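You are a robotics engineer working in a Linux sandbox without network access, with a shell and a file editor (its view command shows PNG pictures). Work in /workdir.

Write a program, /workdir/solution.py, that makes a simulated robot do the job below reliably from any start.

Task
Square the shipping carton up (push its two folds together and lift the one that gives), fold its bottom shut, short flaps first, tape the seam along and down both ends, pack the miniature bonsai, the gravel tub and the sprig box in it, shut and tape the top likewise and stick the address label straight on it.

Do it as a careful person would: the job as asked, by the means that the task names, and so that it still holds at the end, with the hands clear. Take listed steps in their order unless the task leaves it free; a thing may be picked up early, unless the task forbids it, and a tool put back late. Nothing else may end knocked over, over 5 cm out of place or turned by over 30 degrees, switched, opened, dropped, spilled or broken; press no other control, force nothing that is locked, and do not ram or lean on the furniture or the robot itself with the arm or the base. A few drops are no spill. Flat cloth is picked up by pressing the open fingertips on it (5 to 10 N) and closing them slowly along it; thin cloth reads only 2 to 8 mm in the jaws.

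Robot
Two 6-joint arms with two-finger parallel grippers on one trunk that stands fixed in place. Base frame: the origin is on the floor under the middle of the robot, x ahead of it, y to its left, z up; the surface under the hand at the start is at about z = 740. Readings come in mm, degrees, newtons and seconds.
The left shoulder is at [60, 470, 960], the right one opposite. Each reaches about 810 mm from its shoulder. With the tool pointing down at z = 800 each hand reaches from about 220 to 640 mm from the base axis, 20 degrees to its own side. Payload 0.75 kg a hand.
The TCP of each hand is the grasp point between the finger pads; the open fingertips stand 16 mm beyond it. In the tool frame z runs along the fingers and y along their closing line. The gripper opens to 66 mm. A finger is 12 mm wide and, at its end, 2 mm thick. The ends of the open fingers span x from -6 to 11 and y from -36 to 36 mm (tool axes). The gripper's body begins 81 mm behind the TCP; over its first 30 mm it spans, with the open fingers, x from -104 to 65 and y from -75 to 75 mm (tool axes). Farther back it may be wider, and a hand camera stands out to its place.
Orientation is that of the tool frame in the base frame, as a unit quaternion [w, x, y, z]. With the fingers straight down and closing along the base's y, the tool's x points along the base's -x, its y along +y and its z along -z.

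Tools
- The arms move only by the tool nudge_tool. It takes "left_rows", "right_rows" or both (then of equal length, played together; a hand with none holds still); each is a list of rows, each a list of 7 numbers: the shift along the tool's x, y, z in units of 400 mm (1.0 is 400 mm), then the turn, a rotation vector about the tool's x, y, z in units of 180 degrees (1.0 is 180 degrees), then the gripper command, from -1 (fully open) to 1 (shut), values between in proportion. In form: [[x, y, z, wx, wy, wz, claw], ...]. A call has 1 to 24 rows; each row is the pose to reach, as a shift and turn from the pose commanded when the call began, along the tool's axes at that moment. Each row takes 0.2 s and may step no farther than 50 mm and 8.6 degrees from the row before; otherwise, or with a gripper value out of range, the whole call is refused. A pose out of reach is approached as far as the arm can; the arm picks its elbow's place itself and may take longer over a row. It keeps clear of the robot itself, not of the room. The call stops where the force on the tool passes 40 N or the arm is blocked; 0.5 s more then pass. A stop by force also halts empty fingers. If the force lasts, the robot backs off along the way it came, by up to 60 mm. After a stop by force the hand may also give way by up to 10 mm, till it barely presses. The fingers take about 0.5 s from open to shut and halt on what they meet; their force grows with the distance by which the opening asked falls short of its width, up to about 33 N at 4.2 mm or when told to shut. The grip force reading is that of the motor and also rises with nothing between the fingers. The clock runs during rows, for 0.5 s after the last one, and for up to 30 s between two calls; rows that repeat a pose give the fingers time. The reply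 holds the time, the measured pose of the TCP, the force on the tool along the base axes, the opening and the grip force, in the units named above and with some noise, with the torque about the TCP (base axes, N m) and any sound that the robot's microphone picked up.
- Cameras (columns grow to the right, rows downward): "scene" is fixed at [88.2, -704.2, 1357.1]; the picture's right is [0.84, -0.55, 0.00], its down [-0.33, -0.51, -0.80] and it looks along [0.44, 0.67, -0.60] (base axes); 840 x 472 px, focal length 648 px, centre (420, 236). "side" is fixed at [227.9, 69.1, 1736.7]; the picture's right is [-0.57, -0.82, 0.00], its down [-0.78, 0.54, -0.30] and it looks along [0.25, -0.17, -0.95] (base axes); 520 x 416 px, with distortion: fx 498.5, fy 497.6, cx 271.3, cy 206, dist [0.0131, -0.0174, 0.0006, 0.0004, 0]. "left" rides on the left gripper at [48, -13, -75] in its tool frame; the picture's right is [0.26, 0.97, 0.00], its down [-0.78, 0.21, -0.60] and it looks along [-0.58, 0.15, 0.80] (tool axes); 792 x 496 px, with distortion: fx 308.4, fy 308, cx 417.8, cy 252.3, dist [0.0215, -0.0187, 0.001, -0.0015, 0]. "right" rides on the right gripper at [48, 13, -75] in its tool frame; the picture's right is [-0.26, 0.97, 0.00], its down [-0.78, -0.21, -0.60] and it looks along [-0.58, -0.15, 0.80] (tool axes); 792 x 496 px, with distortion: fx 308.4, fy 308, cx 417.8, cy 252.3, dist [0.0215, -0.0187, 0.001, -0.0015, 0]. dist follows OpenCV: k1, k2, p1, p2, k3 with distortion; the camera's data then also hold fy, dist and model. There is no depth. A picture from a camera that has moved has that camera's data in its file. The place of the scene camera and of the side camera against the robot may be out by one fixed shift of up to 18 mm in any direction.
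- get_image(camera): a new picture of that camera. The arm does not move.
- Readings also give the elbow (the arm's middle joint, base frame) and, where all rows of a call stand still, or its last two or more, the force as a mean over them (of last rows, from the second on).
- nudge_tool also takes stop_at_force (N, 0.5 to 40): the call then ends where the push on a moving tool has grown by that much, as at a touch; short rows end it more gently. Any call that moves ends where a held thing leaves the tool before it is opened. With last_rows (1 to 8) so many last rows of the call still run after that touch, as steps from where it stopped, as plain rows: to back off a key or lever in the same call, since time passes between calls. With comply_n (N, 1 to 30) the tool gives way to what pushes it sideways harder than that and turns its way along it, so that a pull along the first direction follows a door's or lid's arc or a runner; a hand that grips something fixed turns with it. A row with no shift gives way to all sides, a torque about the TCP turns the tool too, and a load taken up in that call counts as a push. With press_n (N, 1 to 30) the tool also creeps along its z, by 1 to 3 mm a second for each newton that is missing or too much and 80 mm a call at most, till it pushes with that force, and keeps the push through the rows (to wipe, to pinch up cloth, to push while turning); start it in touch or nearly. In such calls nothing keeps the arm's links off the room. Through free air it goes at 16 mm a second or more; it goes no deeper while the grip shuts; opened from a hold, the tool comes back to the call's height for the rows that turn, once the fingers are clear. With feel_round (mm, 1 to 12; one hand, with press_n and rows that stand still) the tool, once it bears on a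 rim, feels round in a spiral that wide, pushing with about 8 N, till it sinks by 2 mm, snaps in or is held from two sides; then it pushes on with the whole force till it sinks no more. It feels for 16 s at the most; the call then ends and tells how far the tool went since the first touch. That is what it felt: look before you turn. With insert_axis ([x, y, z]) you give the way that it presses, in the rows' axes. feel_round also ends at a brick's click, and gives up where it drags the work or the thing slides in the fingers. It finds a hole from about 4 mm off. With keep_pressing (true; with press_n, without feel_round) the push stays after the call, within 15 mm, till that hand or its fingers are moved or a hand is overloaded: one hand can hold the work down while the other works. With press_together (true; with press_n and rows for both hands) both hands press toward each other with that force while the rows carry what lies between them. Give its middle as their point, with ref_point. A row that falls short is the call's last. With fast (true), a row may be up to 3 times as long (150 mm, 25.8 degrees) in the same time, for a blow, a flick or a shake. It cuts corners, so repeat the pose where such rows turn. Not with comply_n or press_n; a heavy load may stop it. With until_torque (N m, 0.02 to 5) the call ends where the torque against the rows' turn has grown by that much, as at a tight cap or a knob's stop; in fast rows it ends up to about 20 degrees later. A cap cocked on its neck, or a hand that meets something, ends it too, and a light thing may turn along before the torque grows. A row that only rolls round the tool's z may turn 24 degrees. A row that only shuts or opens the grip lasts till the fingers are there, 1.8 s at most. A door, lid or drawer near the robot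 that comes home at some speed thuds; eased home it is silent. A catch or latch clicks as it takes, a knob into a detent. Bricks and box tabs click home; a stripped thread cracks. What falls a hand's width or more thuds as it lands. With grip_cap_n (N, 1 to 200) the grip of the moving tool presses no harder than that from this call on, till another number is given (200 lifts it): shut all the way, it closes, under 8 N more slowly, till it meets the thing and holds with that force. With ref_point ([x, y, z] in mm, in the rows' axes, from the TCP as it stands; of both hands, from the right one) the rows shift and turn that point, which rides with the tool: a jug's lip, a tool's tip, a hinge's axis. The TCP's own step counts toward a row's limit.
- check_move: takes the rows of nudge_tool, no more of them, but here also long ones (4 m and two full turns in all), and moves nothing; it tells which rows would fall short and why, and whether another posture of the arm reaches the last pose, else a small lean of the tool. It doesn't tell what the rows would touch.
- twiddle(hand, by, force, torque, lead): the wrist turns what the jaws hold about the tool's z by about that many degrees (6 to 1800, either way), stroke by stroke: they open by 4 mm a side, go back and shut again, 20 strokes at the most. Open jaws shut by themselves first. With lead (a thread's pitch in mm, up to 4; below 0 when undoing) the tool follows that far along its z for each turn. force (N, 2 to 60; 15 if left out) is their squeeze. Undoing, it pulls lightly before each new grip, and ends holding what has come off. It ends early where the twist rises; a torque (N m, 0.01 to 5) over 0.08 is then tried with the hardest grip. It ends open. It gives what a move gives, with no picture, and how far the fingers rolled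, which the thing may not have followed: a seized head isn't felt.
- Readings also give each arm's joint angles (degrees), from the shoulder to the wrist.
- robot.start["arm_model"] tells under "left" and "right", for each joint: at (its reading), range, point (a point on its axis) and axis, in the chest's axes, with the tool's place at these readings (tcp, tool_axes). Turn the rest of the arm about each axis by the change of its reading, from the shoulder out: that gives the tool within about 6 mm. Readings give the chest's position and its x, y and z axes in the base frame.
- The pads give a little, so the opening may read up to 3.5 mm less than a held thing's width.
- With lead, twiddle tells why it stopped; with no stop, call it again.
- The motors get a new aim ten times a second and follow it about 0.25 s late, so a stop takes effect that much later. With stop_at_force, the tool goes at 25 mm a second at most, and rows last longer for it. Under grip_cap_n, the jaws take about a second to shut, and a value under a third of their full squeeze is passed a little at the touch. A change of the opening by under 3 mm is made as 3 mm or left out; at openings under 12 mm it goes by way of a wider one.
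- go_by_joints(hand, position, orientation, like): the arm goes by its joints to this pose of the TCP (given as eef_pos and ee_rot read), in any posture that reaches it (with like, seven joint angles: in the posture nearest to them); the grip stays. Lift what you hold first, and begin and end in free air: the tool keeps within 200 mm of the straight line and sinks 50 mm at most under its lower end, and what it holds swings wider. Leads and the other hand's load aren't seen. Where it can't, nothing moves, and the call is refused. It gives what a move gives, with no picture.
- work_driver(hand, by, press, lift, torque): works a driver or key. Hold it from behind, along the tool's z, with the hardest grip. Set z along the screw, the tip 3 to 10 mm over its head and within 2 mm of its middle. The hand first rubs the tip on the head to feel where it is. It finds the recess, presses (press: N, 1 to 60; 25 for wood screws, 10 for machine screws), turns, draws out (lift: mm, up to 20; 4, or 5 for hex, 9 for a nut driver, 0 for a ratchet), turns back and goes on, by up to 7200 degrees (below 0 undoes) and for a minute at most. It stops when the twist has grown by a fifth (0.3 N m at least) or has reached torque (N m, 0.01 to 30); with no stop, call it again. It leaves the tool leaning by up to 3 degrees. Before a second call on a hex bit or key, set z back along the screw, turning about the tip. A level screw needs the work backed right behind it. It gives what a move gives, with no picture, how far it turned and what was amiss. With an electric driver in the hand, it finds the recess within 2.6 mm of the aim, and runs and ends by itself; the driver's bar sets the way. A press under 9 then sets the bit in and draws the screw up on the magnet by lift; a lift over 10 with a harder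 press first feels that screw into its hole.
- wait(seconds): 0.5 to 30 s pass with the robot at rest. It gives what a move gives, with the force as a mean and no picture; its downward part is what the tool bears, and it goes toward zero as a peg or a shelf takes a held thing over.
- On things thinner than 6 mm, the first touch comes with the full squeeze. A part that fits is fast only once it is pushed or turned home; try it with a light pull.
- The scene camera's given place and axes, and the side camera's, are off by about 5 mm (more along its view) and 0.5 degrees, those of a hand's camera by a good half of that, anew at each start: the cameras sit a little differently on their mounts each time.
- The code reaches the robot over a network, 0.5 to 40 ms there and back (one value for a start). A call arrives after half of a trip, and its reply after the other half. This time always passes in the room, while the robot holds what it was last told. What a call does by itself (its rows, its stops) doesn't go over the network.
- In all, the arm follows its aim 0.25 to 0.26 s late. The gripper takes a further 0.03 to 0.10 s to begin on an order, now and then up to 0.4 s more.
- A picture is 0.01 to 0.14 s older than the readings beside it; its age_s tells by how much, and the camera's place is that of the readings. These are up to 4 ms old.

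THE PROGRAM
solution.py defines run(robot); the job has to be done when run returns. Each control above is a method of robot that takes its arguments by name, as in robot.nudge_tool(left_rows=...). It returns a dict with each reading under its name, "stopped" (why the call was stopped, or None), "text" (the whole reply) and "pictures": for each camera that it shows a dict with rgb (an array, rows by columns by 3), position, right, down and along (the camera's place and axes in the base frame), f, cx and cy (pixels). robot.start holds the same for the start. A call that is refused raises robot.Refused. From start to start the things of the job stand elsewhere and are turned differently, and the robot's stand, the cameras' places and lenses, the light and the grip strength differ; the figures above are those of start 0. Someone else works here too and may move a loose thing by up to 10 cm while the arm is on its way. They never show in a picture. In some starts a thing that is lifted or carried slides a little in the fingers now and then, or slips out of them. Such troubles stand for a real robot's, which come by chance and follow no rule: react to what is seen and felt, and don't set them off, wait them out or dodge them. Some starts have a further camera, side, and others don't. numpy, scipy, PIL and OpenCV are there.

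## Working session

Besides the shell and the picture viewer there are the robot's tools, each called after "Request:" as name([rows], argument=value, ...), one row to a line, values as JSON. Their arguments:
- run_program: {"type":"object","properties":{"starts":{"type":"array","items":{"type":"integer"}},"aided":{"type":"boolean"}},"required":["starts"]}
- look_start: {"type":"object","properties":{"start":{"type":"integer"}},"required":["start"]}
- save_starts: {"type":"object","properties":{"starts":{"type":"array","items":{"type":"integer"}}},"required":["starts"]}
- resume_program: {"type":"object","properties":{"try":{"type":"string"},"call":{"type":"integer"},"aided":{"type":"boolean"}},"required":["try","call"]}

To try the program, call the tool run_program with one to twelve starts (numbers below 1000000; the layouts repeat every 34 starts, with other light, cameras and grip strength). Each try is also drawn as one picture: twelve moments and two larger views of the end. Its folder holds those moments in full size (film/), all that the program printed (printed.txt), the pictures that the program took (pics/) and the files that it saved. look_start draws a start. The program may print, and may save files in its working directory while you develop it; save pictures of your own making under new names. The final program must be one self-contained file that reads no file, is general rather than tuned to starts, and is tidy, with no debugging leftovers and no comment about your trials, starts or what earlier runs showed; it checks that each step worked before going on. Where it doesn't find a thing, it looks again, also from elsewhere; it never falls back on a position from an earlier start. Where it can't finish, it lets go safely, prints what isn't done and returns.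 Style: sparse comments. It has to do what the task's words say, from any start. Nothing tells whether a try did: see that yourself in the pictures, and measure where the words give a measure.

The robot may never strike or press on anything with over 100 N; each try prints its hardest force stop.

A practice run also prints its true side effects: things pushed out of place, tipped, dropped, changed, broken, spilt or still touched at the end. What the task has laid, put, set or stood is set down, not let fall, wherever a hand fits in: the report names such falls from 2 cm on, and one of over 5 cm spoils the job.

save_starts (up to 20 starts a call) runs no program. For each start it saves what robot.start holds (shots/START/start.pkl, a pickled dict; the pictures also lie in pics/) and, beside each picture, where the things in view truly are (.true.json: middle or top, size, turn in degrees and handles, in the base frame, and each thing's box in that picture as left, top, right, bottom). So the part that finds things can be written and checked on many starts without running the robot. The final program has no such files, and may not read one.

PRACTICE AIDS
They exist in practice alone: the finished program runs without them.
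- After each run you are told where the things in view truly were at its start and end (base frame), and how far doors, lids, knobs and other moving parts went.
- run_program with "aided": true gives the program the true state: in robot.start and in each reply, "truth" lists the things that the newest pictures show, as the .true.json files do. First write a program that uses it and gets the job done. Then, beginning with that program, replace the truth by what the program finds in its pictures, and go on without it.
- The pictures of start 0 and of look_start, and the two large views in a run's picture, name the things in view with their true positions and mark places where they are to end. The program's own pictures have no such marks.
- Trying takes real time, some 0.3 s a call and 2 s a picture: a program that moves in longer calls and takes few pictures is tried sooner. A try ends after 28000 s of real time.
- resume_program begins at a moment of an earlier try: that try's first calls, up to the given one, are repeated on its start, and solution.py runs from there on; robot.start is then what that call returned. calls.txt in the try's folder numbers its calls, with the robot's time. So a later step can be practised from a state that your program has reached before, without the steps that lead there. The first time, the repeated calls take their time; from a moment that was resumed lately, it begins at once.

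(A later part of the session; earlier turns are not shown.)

```bash
cd /workdir && cat src/d_find.py
```

```text
#: Finding things
def calibrate(rig,views,carton,reaches=(70,40,20,10,5,4)):
    """Learns the joints' offsets and the cameras' errors from many views of the flat carton."""
    share={'scene':slice(3,9),'left':slice(9,27),'right':slice(27,45)}; guess=np.r_[carton.x,carton.y,carton.head,np.zeros(42)]
    spread=[40,40,10,12,12,12,.5,.5,.5,*[.7,.25,.25,3,2,3,2.5,2.5,2,.25,.25,.25,3,3,1.5,.2,.2,.01]*2]
    x=np.r_[guess[:3],rig.scene_error,rig['left'].error,rig['right'].error]
    def state(x):
        for view in views: view.place(x[share[view.name]])
        return carton.but(x=x[0],y=x[1],head=x[2])
    for reach in reaches:
        parts=state(x).parts(); seen=[edges(view,parts,reach,9.) for view in views]
        def errors(x):
            points=corners(state(x).parts())
            return np.concatenate([((view.pixels(weights@points)-uv)*normal).sum(1) for view,(weights,uv,normal,_) in zip(views,seen)])
        x,left,doubt=solve(errors,x,guess,spread,max(1.2,reach/3))
    rig.scene_error=x[share['scene']]
    for hand,arm in rig.arms.items(): arm.error=x[share[hand]]; arm.goal=None
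    return state(x),(np.abs(left)<1.5).sum()/sum(s[3] for s in seen)
def disc(x,y,z,r): return np.array([p for p in patch(x-r,x+r,y-r,y+r,z,7) if np.hypot(p[0]-x,p[1]-y)<=r])

class Thing:
    """How a thing looks: its parts, coloured marks to search for, the headings to try and its bounds."""
    def __init__(self,parts,marks,heads,*bounds): self.parts,self.marks,self.heads,self.bounds=parts,marks,heads,bounds

THINGS={
 'leaflet':Thing([('white',slab(np.array([-211,-96,0.]),*np.array([[422,0,0],[0,145.5,265],[0,2,0]])))],
    [('white',np.array([(x,145*t-96,265*t) for x in range(-200,201,20) for t in(.02,.3,.6,.95)])),('table',patch(-200,200,-112,-112,0,20))],range(-130,-49,5),((-212,-97,0),(212,97,90)),((-212,-49,0),(212,97,180)),((-212,0,0),(212,97,267))),
 'tape gun':Thing([('red',bar(-152.5,-23.6,-16.8,29,10.7,15,5)),('card',drum(37.2,10.1,4.5,53.5,54.1,n=36)),('red',drum(37.2,10.1,53.5,55.2,36,n=36))],
    [('red',patch(-148,-28,-24,-10,42,7)),('red',disc(36,10,54,28))],range(-180,180,6),((-154,-30,0),(0,-5,45)),((-20,-25,0),(93,42,56)),((2,-50,0),(70,65,56)),((70,-63,0),(156,0,58))),
 'overturned gun':Thing(placed([('red',bar(-152.5,-23.6,16.8,26,10.7,15,5)),('card',drum(37.2,-10.1,2,51,54.1,n=36)),('solid',np.array([[(x,y,z) for x,y in((-40,-18),(72,-19),(147,52),(147,57),(-40,42))] for z in(53,55)],float))],0,ry(-2.7)),
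    [('red',patch(-148,-45,10,24,39,6)),('card',np.c_[37+45*cos(np.arange(205,340,5)),-10+45*sin(np.arange(205,340,5)),np.full(27,50)]),('solid',patch(-30,90,10,38,54,14))],range(-180,180,6),((-154,5,0),(0,30,45)),((-40,-65,0),(156,63,58))),
 'label':Thing([('white',brick((-38.3,-58,75.4),(38.3,58,75.9))),('',brick((-60,-33,0),(60,85,74)))],
    [('white',patch(-35,35,-54,54,75)),('solid',patch(-50,50,-25,75,36,20)),('dark',np.vstack([patch(x,x,-20,75,72,5) for x in(-50,50)]))],range(-140,-39,5),((-60,-33,0),(60,85,77)),((-39,-58,68),(39,0,77))),
 'sprig box':Thing([('purple',brick((-45,-25,0),(45,25,35)))],[('purple',patch(-42,42,-22,22,34,7)),('purple',patch(-42,42,-22,22,12,14))],range(-90,90,10),((-45,-25,0),(45,25,35))),
 'gravel tub':Thing([('green',drum(0,0,52,62,26))],[('green',disc(0,0,60,22)),('solid',disc(0,0,12,15))],[0],((-26,-26,0),(26,26,62))),
 'bonsai':Thing([('white',drum(0,0,26.3,28.3,27)),('red',drum(0,0,49,65.4,15.4,25.7)),('red',drum(0,0,65.4,81.8,25.7,15.4))],
    [('red',np.vstack([disc(0,0,z,15) for z in(54,72)])),('solid',disc(0,0,12,20))],[0],((-28,-28,0),(28,28,87)))}
def on_edge(turn,height,top):
    """The tape gun as it may come to stand after a fall."""
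    R=rx(-90)@rz(turn); p=UP*height-R[:,2]*29; marks=[('red',patch(-148,-40,-17,-17,29,4)),('solid',disc(37,10,29,45)[::2])]
    return Thing(placed(THINGS['tape gun'].parts,p,R),placed(marks,p,R),range(-180,180,6),((-155,-30,0),(155,30,top)))
ON_EDGE={'gun on its roll':on_edge(-20.5,50,160),'gun on its roller':on_edge(186.5,45,115)}
THINGS.update(ON_EDGE)
ITEMS=('sprig box','gravel tub','bonsai')
GUNS=('tape gun','overturned gun',*ON_EDGE)
FIRST_SEEN=('leaflet','tape gun','label',*ITEMS)
def spot(place,z=0.): return np.array([place[0],place[1],TABLE+z])
def note(rig,name,place):
    thing=THINGS[name]; head=place[2]*(len(thing.heads)>1); rig.places[name]=np.array([*place[:2],head]); rig.things[name]=block(spot(place),head,*thing.bounds)
def sighting(rig,views,name,near):
    """The share of a thing's outline that is confirmed at its likeliest place, and that place; no share if it is not found."""
    thing=THINGS[name]; low,high=((220,-760),(940,rig.ground[:,1].max()+55)) if near is None else(near[:2]-130,near[:2]+130)
    def fitted(guess,spread): return fit(views,lambda x:placed(thing.parts,spot(x),rz(x[2])),guess,spread,(12,6,4),5.)
    taken=[rig.things[other] for other in('leaflet','label',*GUNS*(name not in GUNS)) if other!=name and other in rig.things]
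    guess,votes=search(views,thing.marks,low,high,thing.heads,8 if name=='leaflet' else 5,taken); place,share,doubt=fitted(guess,(10,10,8))
    found=votes>(0 if name=='sprig box' else.25) and share>.45 and doubt[:2].max()<2.5
    if near is not None:
        again,confirmed,doubt=fitted(near,(3,3,3))
        if confirmed>(share-.05 if found else.6) and doubt[:2].min()<1.5: place,share,found=again,confirmed,True
        place[2]=near[2]+wrap(place[2]-near[2],180 if name=='sprig box' else 360)
    if not found and name not in GUNS[1:]: DBG('not found',name,guess,votes*100,place,share*100,doubt,TRUE(name.replace('overturned ','')))
    return share*found,place
def locate(rig,views,name,near=None):
    """Looks for a thing all over the table, or at and round a known place. Tells whether it was found. A gun that fell may lie any way up."""
    views=[view.past(rig.carton) for view in views]; names=GUNS if name in GUNS and not any(gun in rig.things for gun in GUNS) and rig.gun_out else[name]
    (share,place),name=max(((sighting(rig,views,name,near),name) for name in names),key=lambda option:option[0][0])
    if share: note(rig,name,place)
    return share>0
def vantages(rig,hand,target,distances,downs=(85,68,50)):
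    """Postures, clear of everything, from which a hand's camera sees the target above its fingertips."""
    sight=frame(np.array([-.32,-.1*SIDE[hand],.95]),np.array([0,1.,0])); Q=[]
    for distance,down,head,roll in product(distances,downs,range(0,360,30),range(0,360,30)):
        R=orient(head,down,roll); q=ik(hand,target-R[:,2]*distance-R@sight.T@rig[hand].lens[0],R@sight.T)
        if q is not None and (q>Q_LOW+12).all() and (q<Q_HIGH-12).all() and q[4]>22 and q[2]>36: Q.append(q)
    return np.array(Q)[rig.clearance(hand,np.array(Q),66)>40] if Q else np.zeros((0,6))
def effort(Q,q): return norm((Q-q)*[2,2,1.5,1,1,.6],axis=-1)
def look_from(rig,hand,q): rig.travel(hand,fk(hand,q),66); return rig.look(hand)
def look_at(rig,hand,target,others=(),distances=(260,340),downs=(85,68,50)):
    """A hand camera's view of the target, from another side than the other views."""
    Q=vantages(rig,hand,target,distances,downs)
    if not len(Q): return []
    p,R=chains(hand,Q)[2:]; rays=unit(p+R@rig[hand].lens[0]-target); apart=np.min([np.full(len(Q),.7),*(norm(rays-unit(view.p-target),axis=1) for view in others)],0)
    return look_from(rig,hand,Q[(300*apart-effort(Q,rig[hand].q)+60*rays[:,2]).argmax()])
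def rest(rig,hand): rig.travel(hand,(np.array([330,-420.*SIDE[hand],1030]),orient(0,80)))
def find(rig,name,hands=HANDS):
    """Looks for a thing where it was, then from other sides and over the rest of the table."""
    near=rig.places.get(name); views=[]
    for k,target in enumerate([near]*2*(near is not None)+[(330,220),(530,200),(400,400),(420,-50),(620,-150),(480,-480),(650,-560)][::-1 if name in GUNS else 1]):
        hand='left' if target[1]>-60 and 'left' in hands else hands[-1]; views=views[-3:]+look_at(rig,hand,spot(target,30),views[-1:])
        if locate(rig,views+rig.look('scene'),name,near if k<2 else None): return rig.places[name]
    raise Trouble(f'the {name} was not found')
def expect(rig,carton): rig.carton=carton; rig.things['carton']=carton.block()
def track(rig,hands=HANDS,loose=(),place=25,shear=3):
    """Fits the carton to new pictures. If doubt is left, the given hands look from elsewhere."""
    guess=rig.carton; views=rig.look('scene',*HANDS); hands=[hand for hand in hands if not rig[hand].held]
    for attempt in range(5):
        state,share,doubt=guess.matched(views,loose,place,shear)
        if share<.7: state,share,doubt=max((state,share,doubt),guess.sought(views,130).matched(views,loose,25,shear),key=lambda result:result[1])
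        DBG('track',len(views),state,share*100,doubt,TRUE())
        state=state.settled()
        surprise=hands and attempt<2 and any(abs(getattr(state,name)-getattr(guess,name))>9 for name in loose)
        if share>.6 and not surprise and doubt<(3.5 if not hands else 1.2 if attempt<3 else 2): expect(rig,state); return state
        if not hands: break
        if share>.6: rig.things['carton']=state.block()
        views=views+look_at(rig,hands[attempt%len(hands)],rig.things['carton'][0],views,(280,360))
    raise Trouble('the carton does not look as it should')
def review(rig):
    """Finds out afresh in what state the carton is, trying each that a failed step may have left."""
    last=rig.carton; views=rig.look('scene'); bodies=[last]
    for hand in HANDS*2: views+=look_at(rig,hand,rig.things['carton'][0],views,(330,420)); rest(rig,hand)
    if last.closed_below: pass
    elif last.front>70: bodies.append(Carton(last.x,last.y,last.head-25,closed_below=True))
    elif last.left<10: bodies+=[Carton(last.x,last.y,last.head,*state) for state in((3,True),(22,True),(45,True),(45,False),(75,False),(110,False))]
    states=[guess.matched(views,shear=8)[0] for guess in(last,*(body.sought(views,200) for body in bodies))]
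    state=max(states,key=lambda state:state.support(views)+15*(state is states[0])); state,share,_=state.matched(views,FLAPS[::-1]*(not state.lying)); DBG('review',state,share*100,TRUE())
    if share<.6: raise Trouble('the carton is not in a state that is known')
    expect(rig,state.settled())
def front_edge(views):
    """The table's near edge as the coefficients of x over y."""
    X,Y=np.meshgrid(np.arange(170,420,4.),np.arange(-400,451,20.)); points=np.dstack([X,Y,X*0+TABLE]); votes=0
    for view in views:
        colours=view.sample(view.colours,view.pixels(points)); votes=votes+view.shows(points)*(2*colour_is('table',colours)+colour_is('card',colours)-1)
    rise=cv2.filter2D(np.clip(votes,-1,1),-1,np.r_[-np.ones(8),0,np.ones(8)][None]); rows=rise.max(1)>10; x,y=X[0,rise.argmax(1)][rows],Y[rows,0]
    if len(x)<5: raise Trouble("the table's edge was not seen")
    lines=[(slope,np.median(x-slope*y)) for slope in np.arange(-.3,.3,.01)]
    return np.array(min(lines,key=lambda line:np.median(np.abs(np.polyval(line,y)-x))))
def safe_ground(views):
    """Points on the left half of the table that lie well within its edges."""
    X,Y=np.meshgrid(np.arange(180,640,10.),np.arange(-100,600,10.)); points=np.dstack([X,Y,X*0+TABLE])
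    votes,known=np.sum([view.votes('table',points) for view in views],0); seen=cv2.morphologyEx(np.uint8(votes>.2-.4*known),cv2.MORPH_OPEN,np.ones((3,3)))
    border=max(cv2.findContours(seen,cv2.RETR_EXTERNAL,cv2.CHAIN_APPROX_SIMPLE)[0],key=cv2.contourArea)
    return points[(cv2.erode(cv2.fillConvexPoly(seen*0,cv2.convexHull(border),1),np.ones((9,9)))>0)&(X>255)&(X<560)&(Y<480)]
def survey(rig):
    """Calibrates the arms on the flat carton and finds everything else."""
    views=rig.look('scene',*HANDS); flat=Carton(0,0,0,2,True)
    rig.things={'unseen':block(UP*TABLE,0,((590,-530,0),(850,170,270)),((250,-600,0),(750,600,90)))}
    for hand in HANDS: rest(rig,hand)
    views+=rig.look('scene'); scene=views[-1]
    for hand in HANDS[::-1]:
        views+=look_at(rig,hand,spot((430,-30-100*SIDE[hand])),distances=(400,460))
        (flat.x,flat.y,flat.head),votes=search(views,flat.marks(),(280,-340),(640,120),range(-130,-29,5),8); rest(rig,hand)
        if votes>.5: break
    if votes<.3: raise Trouble('the flat carton was not found')
    views=[scene]
    for hand in HANDS:
        Q=np.vstack([vantages(rig,hand,flat.at(u,v,10),(250,340)) for u,v in((-30,-70),(-30,70),(75,0),(180,-70),(180,70))]); chosen=[Q[effort(Q,rig[hand].q).argmin()]]
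        Q=Q[(np.abs(Q[:,3])<75)&(np.abs(Q[:,5]-chosen[0][5])<130)]
        for _ in range(7): chosen.append(Q[np.min([effort(Q,q) for q in chosen],0).argmax()])
        while chosen: views+=look_from(rig,hand,chosen.pop(effort(np.array(chosen),rig[hand].q).argmin()))
        rest(rig,hand)
    flat,share=calibrate(rig,views,flat); DBG('share',share*100,flat,TRUE())
    if share<.68: raise Trouble('the views of the flat carton do not agree')
    for hand,place in(('right',(480,-480)),('left',(330,200)),('left',(540,200)),('left',(380,380))): views+=look_at(rig,hand,spot(place),distances=(330,400))
    rig.edge=front_edge(views); rig.ground=safe_ground(views)
    for name in FIRST_SEEN:
        if not locate(rig,views,name): find(rig,name)
    expect(rig,flat); del rig.things['unseen']; DBG(rig.places,rig.edge*[100,1])
```

```bash
cd /workdir && sed -n '/== 6/,$p' runs/111_start50/out.txt | cut -c1-190 | head -24; python3 tmp/v.py 111_start50 440 470
```

```text
== 6 tape the bottom #387
398 track 3 <393,-181,-50.0 s89.5 90,85,41,40> 85 0.7 |T 398,-182 y-50 t90 kb39 kt1 fb40 lb86 lw90 rb86
401 hold 54 0.3 l:-1.4,-1,1.5
403 hold 53 1.7 l:0.4,-0.2,6.2
405 hold 50 2.8 l:0,-0.5,5.1
407 hold 47 3.6 l:-0.4,-0.9,3.8
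408 hold 40 3.8 l:-2.2,-2,1
410 hold 31 4.3 l:-1.7,-1.3,2.4
411 hold 16.9 4 l:-1.7,-0.8,-1.6
412 hold 4.2 3.8 l:-1.6,-1.1,-0.5
417 track 3 <393,-181,-51.1 s89.3 90,90,90,90> 96 0.7 |T 396,-182 y-51 t90 kb90 kt3 fb90 lb90 lw89 rb90
420 gun 571,-555,18.6 50,0 |T 576,-554,769 y19 t0
428 opening 22
430 grip -43,-17.5,0.3,34,-0.1,0.6
434 142,12,141,0,0 rol 152,-3.3,86 grip -42,-16.4,0.6,33,-0.1,0.5 trim 0,0,0 rips 0 
Trouble in the step "tape the bottom": stopped in row 8 (right hand): the held thing left the tool; the commanded pose is now the measured one
tape:1422 lay_tape:1245 move:220 play:204 check:213
458 review <392,-182,-50.9 s89.3B 0.1,0.8,0.1,1.2> 84 |T 396,-182 y-51 t90 kb53 kt2 fb53 ft2 lb88 lw89 rb88
461 not found tape gun 689,-377,126 16.9 725,-377,124 92 3,3,3 |T 730,-377,769 y124 t0
Trouble in the step "tape the bottom": the gun on its roll was not found
recover:1450 right_gun:1182 close_in:761 find:625
512 review <391,-182,-50.6 s88.5B -1.1,1.4,1.2,0.4> 73 |T 396,-182 y-51 t90 kt2 ft2 lw89
Trouble in the step "tape the bottom": the gun on its roll was not found
recover:1450 right_gun:1182 close_in:761 find:625
446s 448l 451r 454l 457r 460r 461s 463r 464s 466r 467s 469r 470s
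```

```bash
cd /workdir && python3 tmp/v.py 111_start50 3 560 446 448 451 454 457 460 461 463 466 && cat src/c_see.py
```

```text
#: Seeing
def camera_axes(picture):
    u,_,v=np.linalg.svd(np.array([picture['right'],picture['down'],picture['along']],float).T)
    return u@v
def ramp(x,low,high): return np.clip((x-low)/(high-low),0,1)
def colour_is(kind,colours):
    """How well balanced colours (log red/green, log green/blue, log brightness) suit a kind of surface."""
    a,b,light=np.moveaxis(colours,-1,0)
    if kind=='table': return ramp(-a,.12,.22)*ramp(-np.abs(b),-.3,-.2)
    if kind=='solid': return 1-colour_is('table',colours)
    if kind=='card': return ramp(a+b,.16,.3)*ramp(a,-.02,.06)*ramp(b-.4*a,-.1,0)
    if kind=='red': return ramp(a,.4,.6)*ramp(-np.abs(b),-.45,-.33)
    if kind=='green': return ramp(-a,.15,.3)*ramp(b,.22,.4)
    if kind=='purple': return np.maximum(ramp(a,0,.12)*ramp(-b,.12,.28),ramp(np.minimum(a,-b),.01,.04)*ramp(light,.05,.2)*ramp(-a,-.35,-.25))
    if kind=='white': return ramp(-np.hypot(a,b),-.24,-.14)*ramp(light,-.1,.15)
    return ramp(-np.hypot(a,b),-.26,-.16)*ramp(-light,.35,.6)

class View:
    """A picture with balanced colours, the true place of its camera and the arms as they stood."""
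    def __init__(self,rig,name,picture):
        self.name=name; self.screens=(); self.given=(np.array(picture['position'],float),camera_axes(picture))
        self.focal=np.array([picture['f'],picture.get('fy',picture['f'])]); self.centre=np.array([picture['cx'],picture['cy']])-.5
        self.dist=np.array(picture.get('dist',[0]*5),float); self.rgb=cv2.GaussianBlur(picture['rgb'].astype(np.float32),(0,0),.7)
        balls=[arm_balls(arm.hand,arm.q,arm.opening) for arm in rig.arms.values()]
        self.balls=np.vstack([np.c_[centres[0],radii] for centres,radii in balls])
        if name=='scene': self.place(rig.scene_error)
        else:
            arm=rig[name]; self.lens=arm.lens; R=self.given[1]@arm.lens[1].T
            self.angles=arm.refined(arm.angles,self.given[0]-R@arm.lens[0],R); self.place(arm.error)
        self.balls=self.balls[norm(self.balls[:,:3]-self.p,axis=1)>self.balls[:,3]+12]
        self.balance(rig.tints)
    def balance(self,tints):
        """Takes out the camera's colour cast and exposure by the look of the table."""
        logs=np.log(self.rgb+8); self.colours=np.dstack([logs[...,0]-logs[...,1],logs[...,1]-logs[...,2],logs.mean(2)])
        points=patch(320,700,-500,440,TABLE,12)[None]; uv=self.pixels(points); colours=self.sample(self.colours,uv)
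        teal=self.shows(points)&(colours[...,0]<-.18)&(np.abs(colours[...,1])<.25)&(colours[...,2]>4)
        unclipped=colours[teal&(self.sample(self.rgb,uv).max(2)<235)]; count,tint=tints.get(self.name,(40,np.zeros(2)))
        if len(unclipped)>max(count,.6*teal.sum()): tint=np.median(unclipped[:,:2],0)-[-.36,.03]; tints[self.name]=(len(unclipped),tint)
        self.colours-=np.float32([*tint,np.median(colours[teal][:,2]) if teal.sum()>30 else 5])
    def place(self,error):
        if self.name=='scene': self.p,self.R=self.given[0]+error[:3],spin(error[3:])@self.given[1]
        else:
            p,R=mounted(self.name,error[12:],*fk(self.name,self.angles+error[:6])); self.p,self.R=p+R@(self.lens[0]+error[6:9]),R@spin(error[9:12])@self.lens[1]
    def pixels(self,points):
        local=(points-self.p)@self.R; x,y=np.moveaxis(np.clip(local[...,:2]/np.maximum(local[...,2:],1),-4,4),-1,0)
        k=self.dist; r2=np.minimum(x*x+y*y,3.2); radial=1+r2*(k[0]+r2*(k[1]+r2*k[4]))
        bent=[x*radial+2*k[2]*x*y+k[3]*(r2+2*x*x),y*radial+k[2]*(r2+2*y*y)+2*k[3]*x*y]
        return np.stack(bent,-1)*self.focal+self.centre
    def shows(self,points):
        """Whether points lie within the picture and not behind an arm or a screen."""
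        uv=self.pixels(points); rays=points-self.p; depth=norm(rays,axis=-1,keepdims=True); to_balls=self.balls[:,:3]-self.p; along=rays@to_balls.T/depth
        hidden=((to_balls**2).sum(1)-along**2<self.balls[:,3]**2)&(along>0)&(along<depth+self.balls[:,3])
        shown=(rays@self.R[:,2]>15)&(uv>3).all(-1)&(uv<np.array(self.rgb.shape[1::-1])-4).all(-1)&~hidden.any(-1)
        for planes in self.screens: shown[shown]=entry(self.p,rays[shown],planes)>.97
        return shown
    def over_table(self,points):
        """Whether points surely have the table as their background."""
        rays=points-self.p; x,y,_=(self.p+rays*(TABLE-self.p[2])/np.minimum(rays[:,2:],-1e-6)).T
        return (x>330)&(x<900)&(y>-650)&(y<390)
    def past(self,carton):
        """This view, for things that the carton may hide."""
        view=copy(self); view.screens=[faces(board) for _,board in carton.parts()] if carton else()
        return view
    def sample(self,image,uv): return cv2.remap(image,uv.astype(np.float32),None,cv2.INTER_LINEAR,borderMode=cv2.BORDER_REPLICATE)
    def votes(self,kind,points):
        """+1 where a grid of points shows that kind of surface, -1 where it shows another, 0 where it is hidden."""
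        colours=self.sample(self.colours,self.pixels(points)); known=self.shows(points)*(1 if kind=='dark' else 1-colour_is('dark',colours))
        return (2*colour_is(kind,colours)-1)*known,known

def slab(corner,a,b,c): ring=corner+np.array([a*0,a,a+b,b]); return np.array([ring,ring+c])
def brick(low,high): low=np.array(low,float); return slab(low,*np.diag(high-low))
def drum(x,y,z0,z1,r0,r1=None,n=20):
    angles=np.arange(n)*360/n
    return np.array([np.c_[x+r*cos(angles),y+r*sin(angles),np.full(n,z)] for z,r in((z0,r0),(z1,r1 or r0))])
def bar(x0,x1,y,z,half_width,half_height,radius):
    angles=np.arange(15,360,30); ring=np.c_[cos(angles),sin(angles)]; ring=np.sign(ring)*(np.array([half_width,half_height])-radius)+radius*ring+(y,z)
    return np.array([np.c_[np.full(12,x),ring] for x in(x0,x1)])
def placed(parts,p,R): return [(kind,prism@R.T+p) for kind,prism in parts]
def faces(prism):
    """Outward normals and offsets of a prism's sides and two caps."""
    ring=prism[0]; cap=cross(ring[1]-ring[0],ring[2]-ring[1]); points=np.vstack([ring,prism[:,0]])
    normals=unit(np.vstack([cross(np.roll(ring,-1,0)-ring,prism[1]-ring),cap,cap]))
    normals*=np.sign(((points-prism.mean((0,1)))*normals).sum(1))[:,None]
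    return normals,(normals*points).sum(1)
def entry(eye,rays,planes):
    """Where along each ray a convex body begins; infinite if the ray misses it."""
    slope=rays@planes[0].T+1e-9; t=(planes[1]-planes[0]@eye)/slope
    near,far=np.where(slope<0,t,0).max(1),np.where(slope>0,t,np.inf).min(1)
    return np.where(near<far,near,np.inf)
def corners(parts): return np.vstack([prism.reshape(-1,3) for _,prism in parts])
def outline(view,parts,step):
    """Points on the visible outline of the parts, as weights on their corners, with outward directions and kinds."""
    points=corners(parts); planes=[faces(prism) for _,prism in parts]; rows=[]; first=0
    for number,(kind,prism) in enumerate(parts):
        n=prism.shape[1]; front=planes[number][0]@view.p>planes[number][1]
        for i in range(n if kind else 0):
            j=(i+1)%n
            for a,b,face in((i,j,n),(n+i,n+j,n+1),(j,n+j,j)):
                if front[i]!=front[face]:
                    count=int(norm(points[first+a]-points[first+b])/step+.5); rows+=[(first+a,first+b,(k+.5)/count,number) for k in range(count)]
        first+=2*n
    a,b,t,owner=np.array(rows).reshape(-1,4).T; a,b,owner=a.astype(int),b.astype(int),owner.astype(int); index=np.arange(len(t))
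    weights=np.zeros((len(t),len(points))); weights[index,a]=1-t; weights[index,b]=t
    on=weights@points; rays=on-view.p; along=unit(points[b]-points[a]); out=unit(cross(along,rays))
    out*=np.sign(((on-np.array([prism.mean((0,1)) for _,prism in parts])[owner])*out).sum(1))[:,None]
    margin=out*norm(rays,axis=1,keepdims=True)*4/view.focal[0]; kinds=np.array([kind for kind,_ in parts])[owner]; keep=view.shows(on)&view.shows(on+margin)
    probes=np.vstack([rays+margin*t for t in(.12,.5,1)])
    for (kind,_),body in zip(parts,planes):
        keep&=entry(view.p,probes,body).reshape(3,-1).min(0)>np.where((kinds==kind)|(kinds=='solid'),9,1)
    uv=view.pixels(on); normal=unit((view.pixels(on+along)-uv)[:,::-1]*[1,-1]+1e-9)
    normal*=np.sign(((view.pixels(on+out)-uv)*normal).sum(1))[:,None]
    return weights[keep],uv[keep],normal[keep],kinds[keep]
def edges(view,parts,reach,step):
    """Where the picture shows the parts' outline, searched up to reach pixels to either side."""
    weights,uv,normal,kinds=outline(view,parts,step)
    if not len(uv): return weights,uv,normal,0
    offsets=np.arange(-reach-4,reach+4.1,.5); line=uv[:,None]+normal[:,None]*offsets[:,None]; colours=view.sample(view.colours,line); rgb=view.sample(view.rgb,line)
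    inside=np.zeros(line.shape[:2]); dark=colour_is('dark',colours)*np.isin(kinds,('card','solid'))[:,None]
    for kind in set(kinds): inside[kinds==kind]=colour_is(kind,colours[kinds==kind])
    inside*=1-dark; outside=(1-inside)*(1-dark); slope=norm(rgb[:,9:-7]-rgb[:,7:-9],axis=2)
    gate=np.maximum(inside[:,3:-13],inside[:,:-16])*np.minimum(outside[:,13:-3],outside[:,16:])
    peak=np.pad((slope[:,1:-1]>=slope[:,:-2])&(slope[:,1:-1]>=slope[:,2:]),((0,0),(1,1)))
    score=peak*(gate>.4)*(slope>4)*np.sqrt(slope)*gate/(1+(offsets[8:-8]/reach)**2); k=score.argmax(1); found=score.max(1)>0
    before,at,after=(slope[np.arange(len(k)),np.clip(k+i,0,slope.shape[1]-1)] for i in(-1,0,1))
    shift=offsets[8:-8][k]+.25*(before-after)/np.minimum(before-2*at+after,-1e-6)
    vague=(dark.max(1)>.5)|(inside[:,-6:].mean(1)>.5)&~view.over_table(weights@corners(parts))
    return weights[found],(uv+normal*shift[:,None])[found],normal[found],(found|~vague).sum()
def solve(errors,x,guess,spread,scale,groups=None):
    """Robust least squares near a guess. Each group of errors may share a small shift of its picture."""
    J=np.stack([(errors(x+step)-errors(x-step))*5 for step in np.eye(len(x))*.1],1); e=errors(x); prior=1/np.asarray(spread,float)**2; start=x-guess
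    if groups is not None: J=np.c_[J,groups]; prior=np.r_[prior,[1.5]*groups.shape[1]]; start=np.r_[start,np.zeros(groups.shape[1])]
    step=np.zeros(len(prior))
    for width in scale*np.array([3,2,1.4,1,1,1]):
        weight=.25/(1+((e+J@step)/width)**2)**2; H=J.T@(J*weight[:,None])+np.diag(prior)
        step=-np.linalg.solve(H,J.T@(weight*e)+prior*start)
    return x+step[:len(x)],e+J@step,np.sqrt(np.diag(np.linalg.inv(H)))[:len(x)]
def fit(views,shape,guess,spread,reaches=(24,12,6,4),step=7.):
    """Fits the numbers of a shape to its outline. Returns them, the share of outline confirmed, and their uncertainty."""
    x=guess=np.array(guess,float)
    for reach in reaches:
        seen=[edges(view,shape(x),reach,step) for view in views]; total=sum(s[3] for s in seen)
        if sum(len(s[1]) for s in seen)<10: return guess,0.,np.array(spread,float)
        def errors(x):
            points=corners(shape(x))
            return np.concatenate([((view.pixels(weights@points)-uv)*normal).sum(1) for view,(weights,uv,normal,_) in zip(views,seen)])
        groups=np.vstack([np.kron(np.eye(len(views))[k],s[2]) for k,s in enumerate(seen)])
        x,left,doubt=solve(errors,x,guess,spread,max(1.5,reach/3),groups)
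    close=np.concatenate([np.maximum(2,1.8*view.focal[0]/norm(s[0]@corners(shape(x))-view.p,axis=1)) for view,s in zip(views,seen)])
    return x,(np.abs(left)<close).sum()/total,doubt
def search(views,marks,low,high,heads,cell=5.,taken=()):
    """Best place and heading on the table for marks (kind, points on the thing), with the share of votes for it."""
    size=int(max(np.hypot(*points[:,:2].T).max() for _,points in marks)/cell)+1
    X,Y=np.meshgrid(*(np.arange(a-size*cell,b+(size+1)*cell,cell) for a,b in zip(low,high))); layers=[]
    for kind,points in marks:
        heights=np.round(points[:,2]/6)*6
        for z in set(heights):
            votes,known=np.sum([view.votes(kind,np.dstack([X,Y,X*0+TABLE+z])) for view in views],0)
            layers.append(((votes/(known+.5)).astype(np.float32),points[heights==z]))
    best=(-np.inf,None); barred=sum(block_gap(thing,np.dstack([X,Y,X*0+TABLE+9])[size:-size,size:-size])<10 for thing in taken)
    for head in heads:
        score=-1e4*barred
        for votes,points in layers:
            kernel=np.zeros((2*size+1,)*2,np.float32); i,j=(np.round(points@rz(head).T/cell).astype(int)+size).T[:2]; np.add.at(kernel,(j,i),1)
            score=score+cv2.matchTemplate(votes,kernel,cv2.TM_CCORR)
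        j,i=np.unravel_index(score.argmax(),score.shape); share=score[j,i]/sum(len(points) for _,points in marks)
        if share>best[0]: best=(share,np.array([low[0]+i*cell,low[1]+j*cell,head]))
    return best[::-1]
def patch(x0,x1,y0,y1,z,step=10):
    return np.array([(x,y,z) for x in np.linspace(x0,x1,int((x1-x0)/step)+1) for y in np.linspace(y0,y1,int((y1-y0)/step)+1)],float)

FLAPS=('left','right','front','back')
class Carton:
    """The carton's state. u runs along the seam, v across it and z along the tube; the flaps at +z are the ones worked on."""
    BOARD,FLAP,TOP=3.5,76.3,57.2
    def __init__(self,x,y,head,shear=90.,lying=False,closed_below=False):
        self.x,self.y,self.head,self.shear,self.lying,self.closed_below=x,y,head,shear,lying,closed_below
        self.left=self.right=self.front=self.back=0.
    def but(self,**changes): other=copy(self); vars(other).update(changes); return other
    def toward(self,goal,t): return self.but(**{key:getattr(self,key)*(1-t)+getattr(goal,key)*t for key in('x','y','head','shear')})
    @property
    def d(self): return level(self.head)
    @property
    def v(self): return level(self.head+90)
    @property
    def mid(self): return np.array([self.x,self.y,TABLE+(self.TOP if self.closed_below else 131.5)])
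    def at(self,u,v,z):
        """A point from the standing carton's middle, or from the table under the lying carton's lower wall."""
        return np.array([self.x,self.y,TABLE if self.lying else self.mid[2]])+self.d*u+self.v*v+UP*z
    def wall(self,name):
        """Middle, outward and lengthwise direction, length and hinge height of a wall of the standing carton."""
        slant=level(self.head+self.shear); sign=-1 if name in('left','front') else 1
        if name in('left','right'): middle,out,along,length,hinge=self.d*110,level(self.head+self.shear-90),slant,150,51.8
        else: middle,out,along,length,hinge=slant*75,self.v,self.d,220,55.7
        return self.mid+sign*(middle+out*self.BOARD/2),sign*out,along,length,hinge
    def flap(self,name,angle,radius,off=0.,along=0.):
        middle,out,way,_,hinge=self.wall(name)
        return middle+UP*hinge+radius*(UP*cos(angle)-out*sin(angle))+off*(out*cos(angle)+UP*sin(angle))+way*along
    def parts(self):
        boards=[]
        for name in FLAPS:
            middle,out,along,length,hinge=self.wall(name); width=length-(7 if length<200 else 5)
            boards.append(slab(middle-along*length/2-out*self.BOARD/2-UP*hinge,along*length,UP*2*hinge,out*self.BOARD))
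            for up,angle in((UP,getattr(self,name)),(-UP,90*self.closed_below)):
                way,thick=up*cos(angle)-out*sin(angle),(out*cos(angle)+up*sin(angle))*self.BOARD
                boards.append(slab(middle+up*hinge-along*width/2-thick/2,along*width,way*self.FLAP,thick))
        boards=np.array(boards)
        if self.lying: boards=(boards-self.mid)@spin(self.d*90).T+self.at(75*cos(self.shear),0,self.BOARD+75*sin(self.shear))
        return [('card',board) for board in boards]
    def block(self):
        points=corners(self.parts()); local=(points-points.mean(0))@rz(self.head)
        return block(points.mean(0),self.head,(local.min(0),local.max(0)))
    def marks(self):
        t=np.array(list(product((.08,.36,.64,.92),repeat=2))); boards=[board.mean(0) for _,board in self.but(x=0,y=0,head=0).parts()]
        return [('card',np.vstack([b[0]+t[:,:1]*(b[1]-b[0])+t[:,1:]*(b[3]-b[0]) for b in boards])-UP*TABLE)]
    def fitted(self,views,reaches,spreads):
        def state(x): return self.but(**dict(zip(spreads,x)))
        x,share,doubt=fit(views,lambda x:state(x).parts(),[getattr(self,key) for key in spreads],list(spreads.values()),reaches)
        return state(x),share,max(doubt[0],doubt[1],2*doubt[2])
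    def support(self,views,flap=None):
        """How much more of the outline, and of a short flap's free edge, is found than missed."""
        parts=self.parts(); total=sum(2*len(found)-expected for _,found,_,expected in(edges(view,parts,5,7.) for view in views))
        for view in views*(flap in HANDS):
            tip=np.array([self.flap(flap,getattr(self,flap),self.FLAP,0,along) for along in range(-63,64,7)]); across=unit(cross(tip[-1]-tip[0],tip-view.p))
            light=view.sample(view.colours,view.pixels(tip[:,None]+across[:,None]*np.arange(-5,6)[:,None]))[...,2]
            total+=(view.past(self).shows(tip)*np.sign(np.abs(light[:,3:]-light[:,:-3]).max(1)-.1)).sum()
        return total
    def matched(self,views,loose=(),place=25,shear=3):
        """The state that the views show, the share of its outline confirmed and its uncertainty. Only loose flaps may have moved."""
        spreads={'x':place,'y':place,'head':place/3,'shear':shear}; state=self.fitted(views,(24,12,6),spreads)[0]
        for name in loose:
            change=max((change for change in range(-110,111,5) if -35<getattr(self,name)+change<96),key=lambda change:state.but(**{name:getattr(self,name)+change}).support(views,name)-abs(change)**.5*1.5)
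            state=state.but(**{name:getattr(self,name)+change})
        state,share,doubt=state.fitted(views,(8,5,4),{**spreads,**dict.fromkeys(FLAPS*(not self.lying),2)})
        return state.but(**{name:getattr(self,name) for name in FLAPS if name not in loose}),share,doubt
    def settled(self): return self.but(**dict.fromkeys(FLAPS,90)) if self.front+self.back>155 else self
    def sought(self,views,reach):
        middle=np.array([self.x,self.y]); (x,y,head),_=search(views,self.marks(),middle-reach,middle+reach,self.head+np.arange(-45,46,5),8)
        return self.but(x=x,y=y,head=head)
```

View /workdir/tmp/m.png

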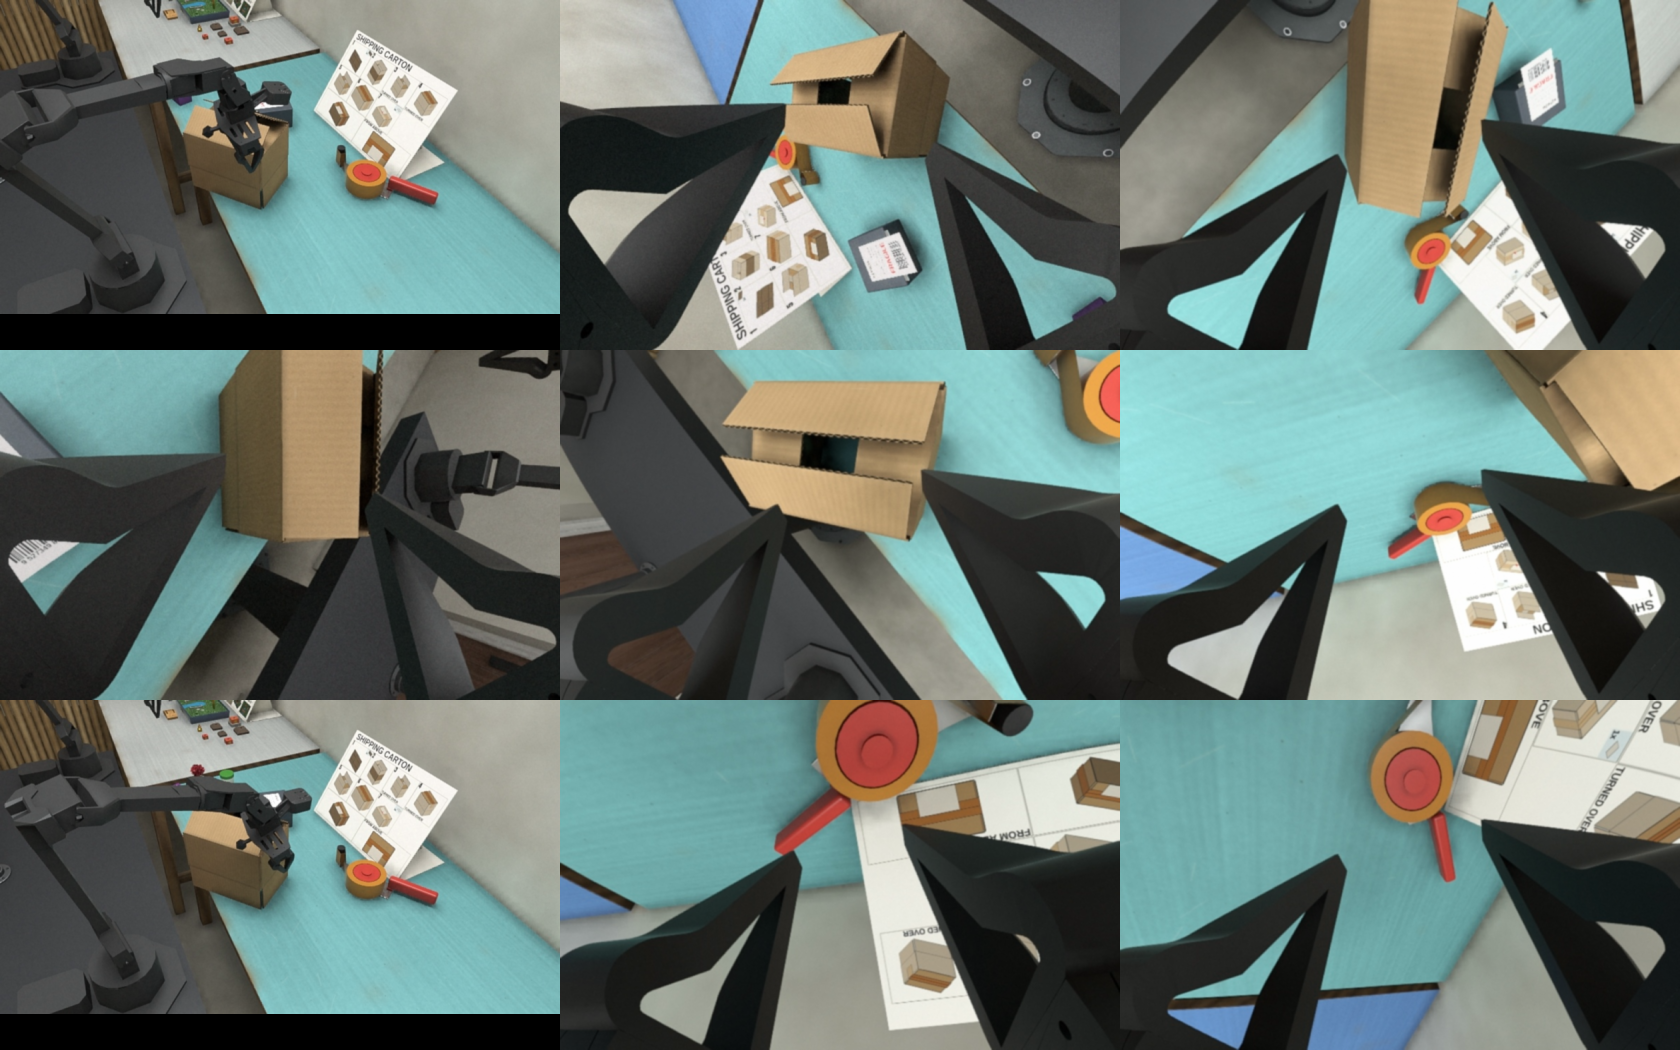

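```bash
cd /workdir && cat src/g_flaps.py; cat dev/off.py; grep -n "def block\|def block_gap" -A4 src/*.py | head -14
```

```text
#: Folding the flaps
BENT=31.
def ledge_pose(carton,hand,roll,angle,up=0.):
    """Level fingers on the top edge of the short flap on the hand's side."""
    R=orient(carton.head+90+90*SIDE[hand],angle/5,roll*SIDE[hand]); upward=unit(UP-R[:,2]*R[2,2])
    return by_tip(carton.flap(hand,angle,carton.FLAP)+R[:,2]*21+upward*11.2+UP*up,R)
def poke_pose(carton,hand,roll,angle,off=5.):
    """Shut fingertips on the face of the short flap on the hand's side."""
    out=carton.wall(hand)[1]; lean=np.interp(angle,[15,100,135,165],[36,26,15,5]); R=frame(-UP*cos(lean)-out*sin(lean),out)@rz(roll*SIDE[hand]-90)
    return by_tip(carton.flap(hand,angle,np.interp(angle,[50,100,150],[60,45,40]),off,-30*(hand=='right')),R)
def crease_pose(carton,name,roll,angle,back=0.):
    """The left hand pinching the end of a long flap."""
    upward=UP*cos(angle)-carton.wall(name)[1]*sin(angle); R=frame(carton.d*cos(15)-upward*sin(15),cross(upward,carton.d))@rz(roll)
    return carton.flap(name,angle,57,0,-84)-R[:,2]*back,R
def ledge_move(hand): return Move(hand,lambda carton,roll:[ledge_pose(carton,hand,roll,*at) for at in((0,40),(0,0),(60,0))],(90,-90))
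def poke_move(hand):
    def path(carton,roll):
        first=max(15,getattr(carton,hand)-11)
        return [above(poke_pose(carton,hand,roll,first,20),45),*(poke_pose(carton,hand,roll,a) for a in np.linspace(first,150,3))]
    return Move(hand,path,(-60,-90,-120,120,90,60))
def crease_move(name,goal=None):
    def path(carton,roll):
        first=getattr(carton,name); last=carton.toward(goal or carton,1)
        return [crease_pose(carton,name,roll,first,65),*(crease_pose(carton.toward(last,t),name,roll,first) for t in(0,.33,.66)),*(crease_pose(last,name,roll,*at) for at in((first,0),(35,0),(70,0),(40,65)))]
    return Move('left',path,(0,180),40)
def carry_move(start): return Move('left',lambda carton,roll:crease_move('front',carton).path(start,roll),(0,180),40)
FLAP_MOVES=[*map(ledge_move,HANDS),*map(poke_move,HANDS),crease_move('back'),crease_move('front')]
def pinch(rig,hands):
    rig.grip(hands,0); DBG('pinch',[rig[hand].opening for hand in hands])
    for hand in hands: rig[hand].held='carton'
    if min(rig[hand].opening for hand in hands)<1: raise Trouble('a flap was missed')
def start_short_flaps(rig):
    """Presses the upright short flaps down by their top edges, which does not skew the carton."""
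    for _ in range(3):
        hands=[hand for hand in HANDS if getattr(rig.carton,hand)<17]
        if not hands: return
        carton,*rolls=approach(rig,*map(ledge_move,HANDS))
        def at(angle,up): return {hand:ledge_pose(carton,hand,roll,angle,up) for hand,roll in zip(HANDS,rolls)}
        rig.move_both(at(0,6)); rig.settle(*HANDS)
        for angle in(0,8,16,26,40,60): rig.move_both(at(angle,-5 if angle else -2),4)
        DBG_LOOK('edge'); rig.play({hand:[at(*step)[hand] for step in((50,4),(40,4),(30,4),(20,4),(10,40))] for hand in HANDS})
        expect(rig,carton.but(left=26,right=26)); track(rig,loose=HANDS)
    raise Trouble('the short flaps did not bend')
def fold_short_flaps(rig):
    """Overbends the short flaps. The right hand then keeps its flap down, as the contents do not let that one go far."""
    start_short_flaps(rig); hands=HANDS; most={'left':150,'right':110 if rig.carton.closed_below else 150}
    for attempt in range(3):
        carton,*rolls=approach(rig,*map(poke_move,hands)); rolls=dict(zip(hands,rolls)); first={hand:max(15,getattr(carton,hand)-11) for hand in hands}
        def arc(hand,start,end): return [poke_pose(carton,hand,rolls[hand],a) for a in np.linspace(start,end,8)]
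        rig.move_both({hand:poke_pose(carton,hand,rolls[hand],first[hand],20) for hand in hands}); rig.settle(*hands)
        for start,end in((15,60),(60,100),(100,150)):
            for hand in hands: rig[hand].exert(carton.wall(hand)[1]*2*(end>100)-UP*2*(end>60))
            rig.play({hand:arc(hand,*np.clip([start,end],first[hand],most[hand])) for hand in hands})
        DBG_LOOK('over'); rig.wait(15+7*attempt); rig['left'].exert(); rig['right'].exert(-UP*2); rig['right'].held='carton'
        rig.play({hand:arc(hand,most[hand]-5,70 if hand=='left' else 94) for hand in hands}); rig.withdraw(left=UP*110-carton.d*20)
        expect(rig,carton.but(left=86,right=94)); hands=('left',)
        if track(rig,hands,hands).left>82: return
    if rig.carton.left<76: raise Trouble('the left short flap does not stay down')
def pinch_flap(rig,name,goal=None):
    """Pinches the end of a long flap and, given a goal, carries the carton there. Returns the hand's roll."""
    goal=goal and goal.but(shear=rig.carton.shear); carton,roll=approach(rig,crease_move(name,goal)); angle=getattr(carton,name)
    rig.move('left',*crease_pose(carton,name,roll,angle,50)); rig.settle('left'); rig.move('left',*crease_pose(carton,name,roll,angle),step=15); rig.settle('left'); pinch(rig,['left'])
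    if goal:
        rig.play({'left':[crease_pose(carton.toward(goal,t),name,roll,angle) for t in np.linspace(0,1,int(apart(carton,goal)/18)+2)[1:]]})
        expect(rig,carton.toward(goal,1)); rig.settle('left')
    return roll
def free_flap(rig,name,roll,angle):
    rig.grip(['left'],24); rig['left'].hold(None); rig.move('left',*crease_pose(rig.carton,name,roll,angle,65),step=15)
    expect(rig,rig.carton.but(**{name:angle})); return getattr(track(rig,('left',),(name,)),name)
def within_reach(rig,moves,place):
    """Brings the carton to its place if it has come to stand where the moves cannot be made."""
    if can_make(rig,moves): return
    goal=place(rig)
    if apart(goal,rig.carton)<5: return
    if rig.carton.front>70: return carry_caged(rig,goal)
    name=max(('front','back'),key=lambda name:crease_move(name,goal).best(rig,rig.carton)[0])
    free_flap(rig,name,pinch_flap(rig,name,goal),getattr(rig.carton,name))
def crease(rig,name,goal=None):
    """Bends a long flap inward until it stays half shut; first it may carry the carton by that flap."""
    for attempt in range(3):
        roll=pinch_flap(rig,name,None if attempt else goal); carton,left=rig.carton,rig['left']; angles=np.linspace(getattr(carton,name),70+4*attempt,4)
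        def arc(start,end): return {'left':[crease_pose(carton,name,roll,a) for a in np.linspace(start,end,7)[1:]]}
        for start,end in zip(angles,angles[1:]): left.exert(-UP*8,cross(carton.wall(name)[1],UP)*(.6-.46*sin(end))); rig.play(arc(start,end))
        DBG_LOOK('creased'); rig.wait(15); left.exert(); rig.play(arc(end,40))
        if free_flap(rig,name,roll,40)>BENT: return
    raise Trouble(f'the {name} flap does not stay bent')
def hold_pose(carton,height):
    """The left hand's fingers lying along the seam, their undersides on the edges of the long flaps."""
    R=orient(carton.head,15)
    return carton.at(-100,0,55.7+height)+R[:,2]*48-R[:,0]*25,R
def press_pose(carton,u,v,turn,down,up=0.):
    R=orient(carton.head+turn,down)
    return by_tip(carton.at(u,v,carton.TOP+1+up)-R[:,0]*6,R)
ASIDE=(-78,58,-56,48)
HOLD_MOVE=Move('left',lambda carton,_:[*(hold_pose(carton,height) for height in(100,50,0)),press_pose(carton,-55,0,0,45),press_pose(carton,*ASIDE)],gap=66)
def hold_shut(rig):
    """Gathers both long flaps under the left hand's fingers and keeps them down."""
    carton,_=approach(rig,HOLD_MOVE); left=rig['left']; force=0.
    rig.move('left',*hold_pose(carton,75)); rig.settle('left'); rig.move('left',*hold_pose(carton,53),step=8); left.held='carton'
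    for _ in range(18):
        p,R=left.pose; height=(p-R[:,2]*48+R[:,0]*25-carton.mid)[2]-55.7; force=np.clip(force+left.miss[2]/left.give(UP),0,22); DBG('hold',height,force,MISS('left'))
        if height<5 or height<11 and force>9: break
        left.exert(-UP*force); gap=max(20,2*(69-np.sqrt(carton.FLAP**2-min(height,70)**2)))
        if gap<left.gap-3: rig.play({'left':[(*left.aim,width) for width in(*np.arange(left.gap,gap,-10)[1:],gap,gap)]})
        if height<43 and left.gap: rig.grip(['left'],0,2)
        rig.play({'left':[hold_pose(carton,height-t*(7 if left.gap else 12)) for t in(.5,1)]})
    else: raise Trouble('the long flaps did not go down')
    left.exert(-UP*np.clip(force,6,10))
    for down,gap in((19,24),(45,30)): rig.move('left',*press_pose(carton,-55,0,0,down),gap)
    expect(rig,carton.but(left=90,right=90,front=90,back=90)); track(rig,('right',))
# offline helpers: rebuild Views from logs
import sys,pickle,glob,json,time,os
os.chdir('/workdir')
for f in sorted(glob.glob('src/[a-y]_*.py')): exec(compile(open(f).read(),f,'exec'))
def DBG(*a,**k): pass
np.set_printoptions(suppress=True,linewidth=190,precision=1)
DQ={7:{'left':[.57,-.08,.19,-1.95,.07,-.21],'right':[-1.09,.26,.15,4.09,-1.73,1.7]},1:{'left':[.08,.22,-.36,-.13,.24,3.56],'right':[-.11,-.09,.37,.55,-.93,.25]}}
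def rundir(d): return sorted(glob.glob(f'runs/{d}*'))[0]
def load(d):
    L=[l for l in pickle.load(open(rundir(d)+'/log.pkl','rb')) if l[0]!='note']
    for n,kw,r in L:
        for p in r['pictures'].values(): p['rgb']=cv2.imdecode(p['rgb'],1)
    return L
def shot(s):
    st=pickle.load(open(f'shots/{s}/start.pkl','rb')); T={}
    for f in glob.glob(f'shots/{s}/pics/*.true.json'):
        for t in json.load(open(f))['things']: T[t['name']]=t
    st['truth']=list(T.values()); return st
class Fake:
    def __init__(s,st): s.start=st
def names(r): return {t['name'].replace('shipping carton ','').replace('shipping ',''):t for t in r.get('truth',[])}
def replay(L,rig):
    for i,(n,kw,r) in enumerate(L):
        if 'left_eef_pos' in r:
            for a in rig.arms.values(): a.update(r)
        if n in('get_image','start'):
            for c,p in r['pictures'].items():
                if c!='side': yield i,View(rig,c,p),names(r)
def draw(v,parts,reach=4,step=7.,z=1):
    im=cv2.resize(np.clip(v.rgb,0,255).astype(np.uint8)[...,::-1],None,fx=z,fy=z,interpolation=cv2.INTER_CUBIC)
    for u in outline(v,parts,step)[1]: cv2.circle(im,tuple(int(round((x+.5)*z-.5)) for x in u),1,(0,0,255),-1)
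    for u in edges(v,parts,reach,step)[1]: cv2.circle(im,tuple(int(round((x+.5)*z-.5)) for x in u),1,(0,255,0),-1)
    return im
def mont(ims,cols,w,out='tmp/m.png'):
    o=[cv2.resize(i,(w,int(w*i.shape[0]/i.shape[1])),interpolation=cv2.INTER_AREA if w<i.shape[1] else cv2.INTER_CUBIC) for i in ims]; H=max(i.shape[0] for i in o); o=[np.pad(i,((0,H-i.shape[0]),(0,0),(0,0))) for i in o]
    while len(o)%cols: o.append(o[0]*0)
    cv2.imwrite(out,np.vstack([np.hstack(o[i:i+cols]) for i in range(0,len(o),cols)]))
def crop(v,im,p,r,z=1):
    u=(v.pixels(np.array(p,float))*z).astype(int); im=np.pad(im,((r,r),(r,r),(0,0))); u=np.clip(u,0,[im.shape[1]-2*r,im.shape[0]-2*r]); return im[u[1]:u[1]+2*r,u[0]:u[0]+2*r]

def TRUE(*a): return ''
src/a_kin.py:108:def block(origin,head,*spans):
src/a_kin.py-109-    """An obstacle made of boxes, each given by its least and greatest corner."""
src/a_kin.py-110-    low,high=np.array(spans,float).transpose(1,0,2)
src/a_kin.py-111-    return np.array(origin,float),rz(head),(low+high)/2,(high-low)/2
src/a_kin.py:112:def block_gap(thing,points):
src/a_kin.py-113-    origin,R,centres,halves=thing; beyond=np.abs(((points-origin)@R)[...,None,:]-centres)-halves
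src/a_kin.py-114-    return (norm(np.maximum(beyond,0),axis=-1)+np.minimum(beyond.max(-1),0)).min(-1)
--
src/c_see.py:210:    def block(self):
src/c_see.py-211-        points=corners(self.parts()); local=(points-points.mean(0))@rz(self.head)
src/c_see.py-212-        return block(points.mean(0),self.head,(local.min(0),local.max(0)))
src/c_see.py-213-    def marks(self):
src/c_see.py-214-        t=np.array(list(product((.08,.36,.64,.92),repeat=2))); boards=[board.mean(0) for _,board in self.but(x=0,y=0,head=0).parts()]
```

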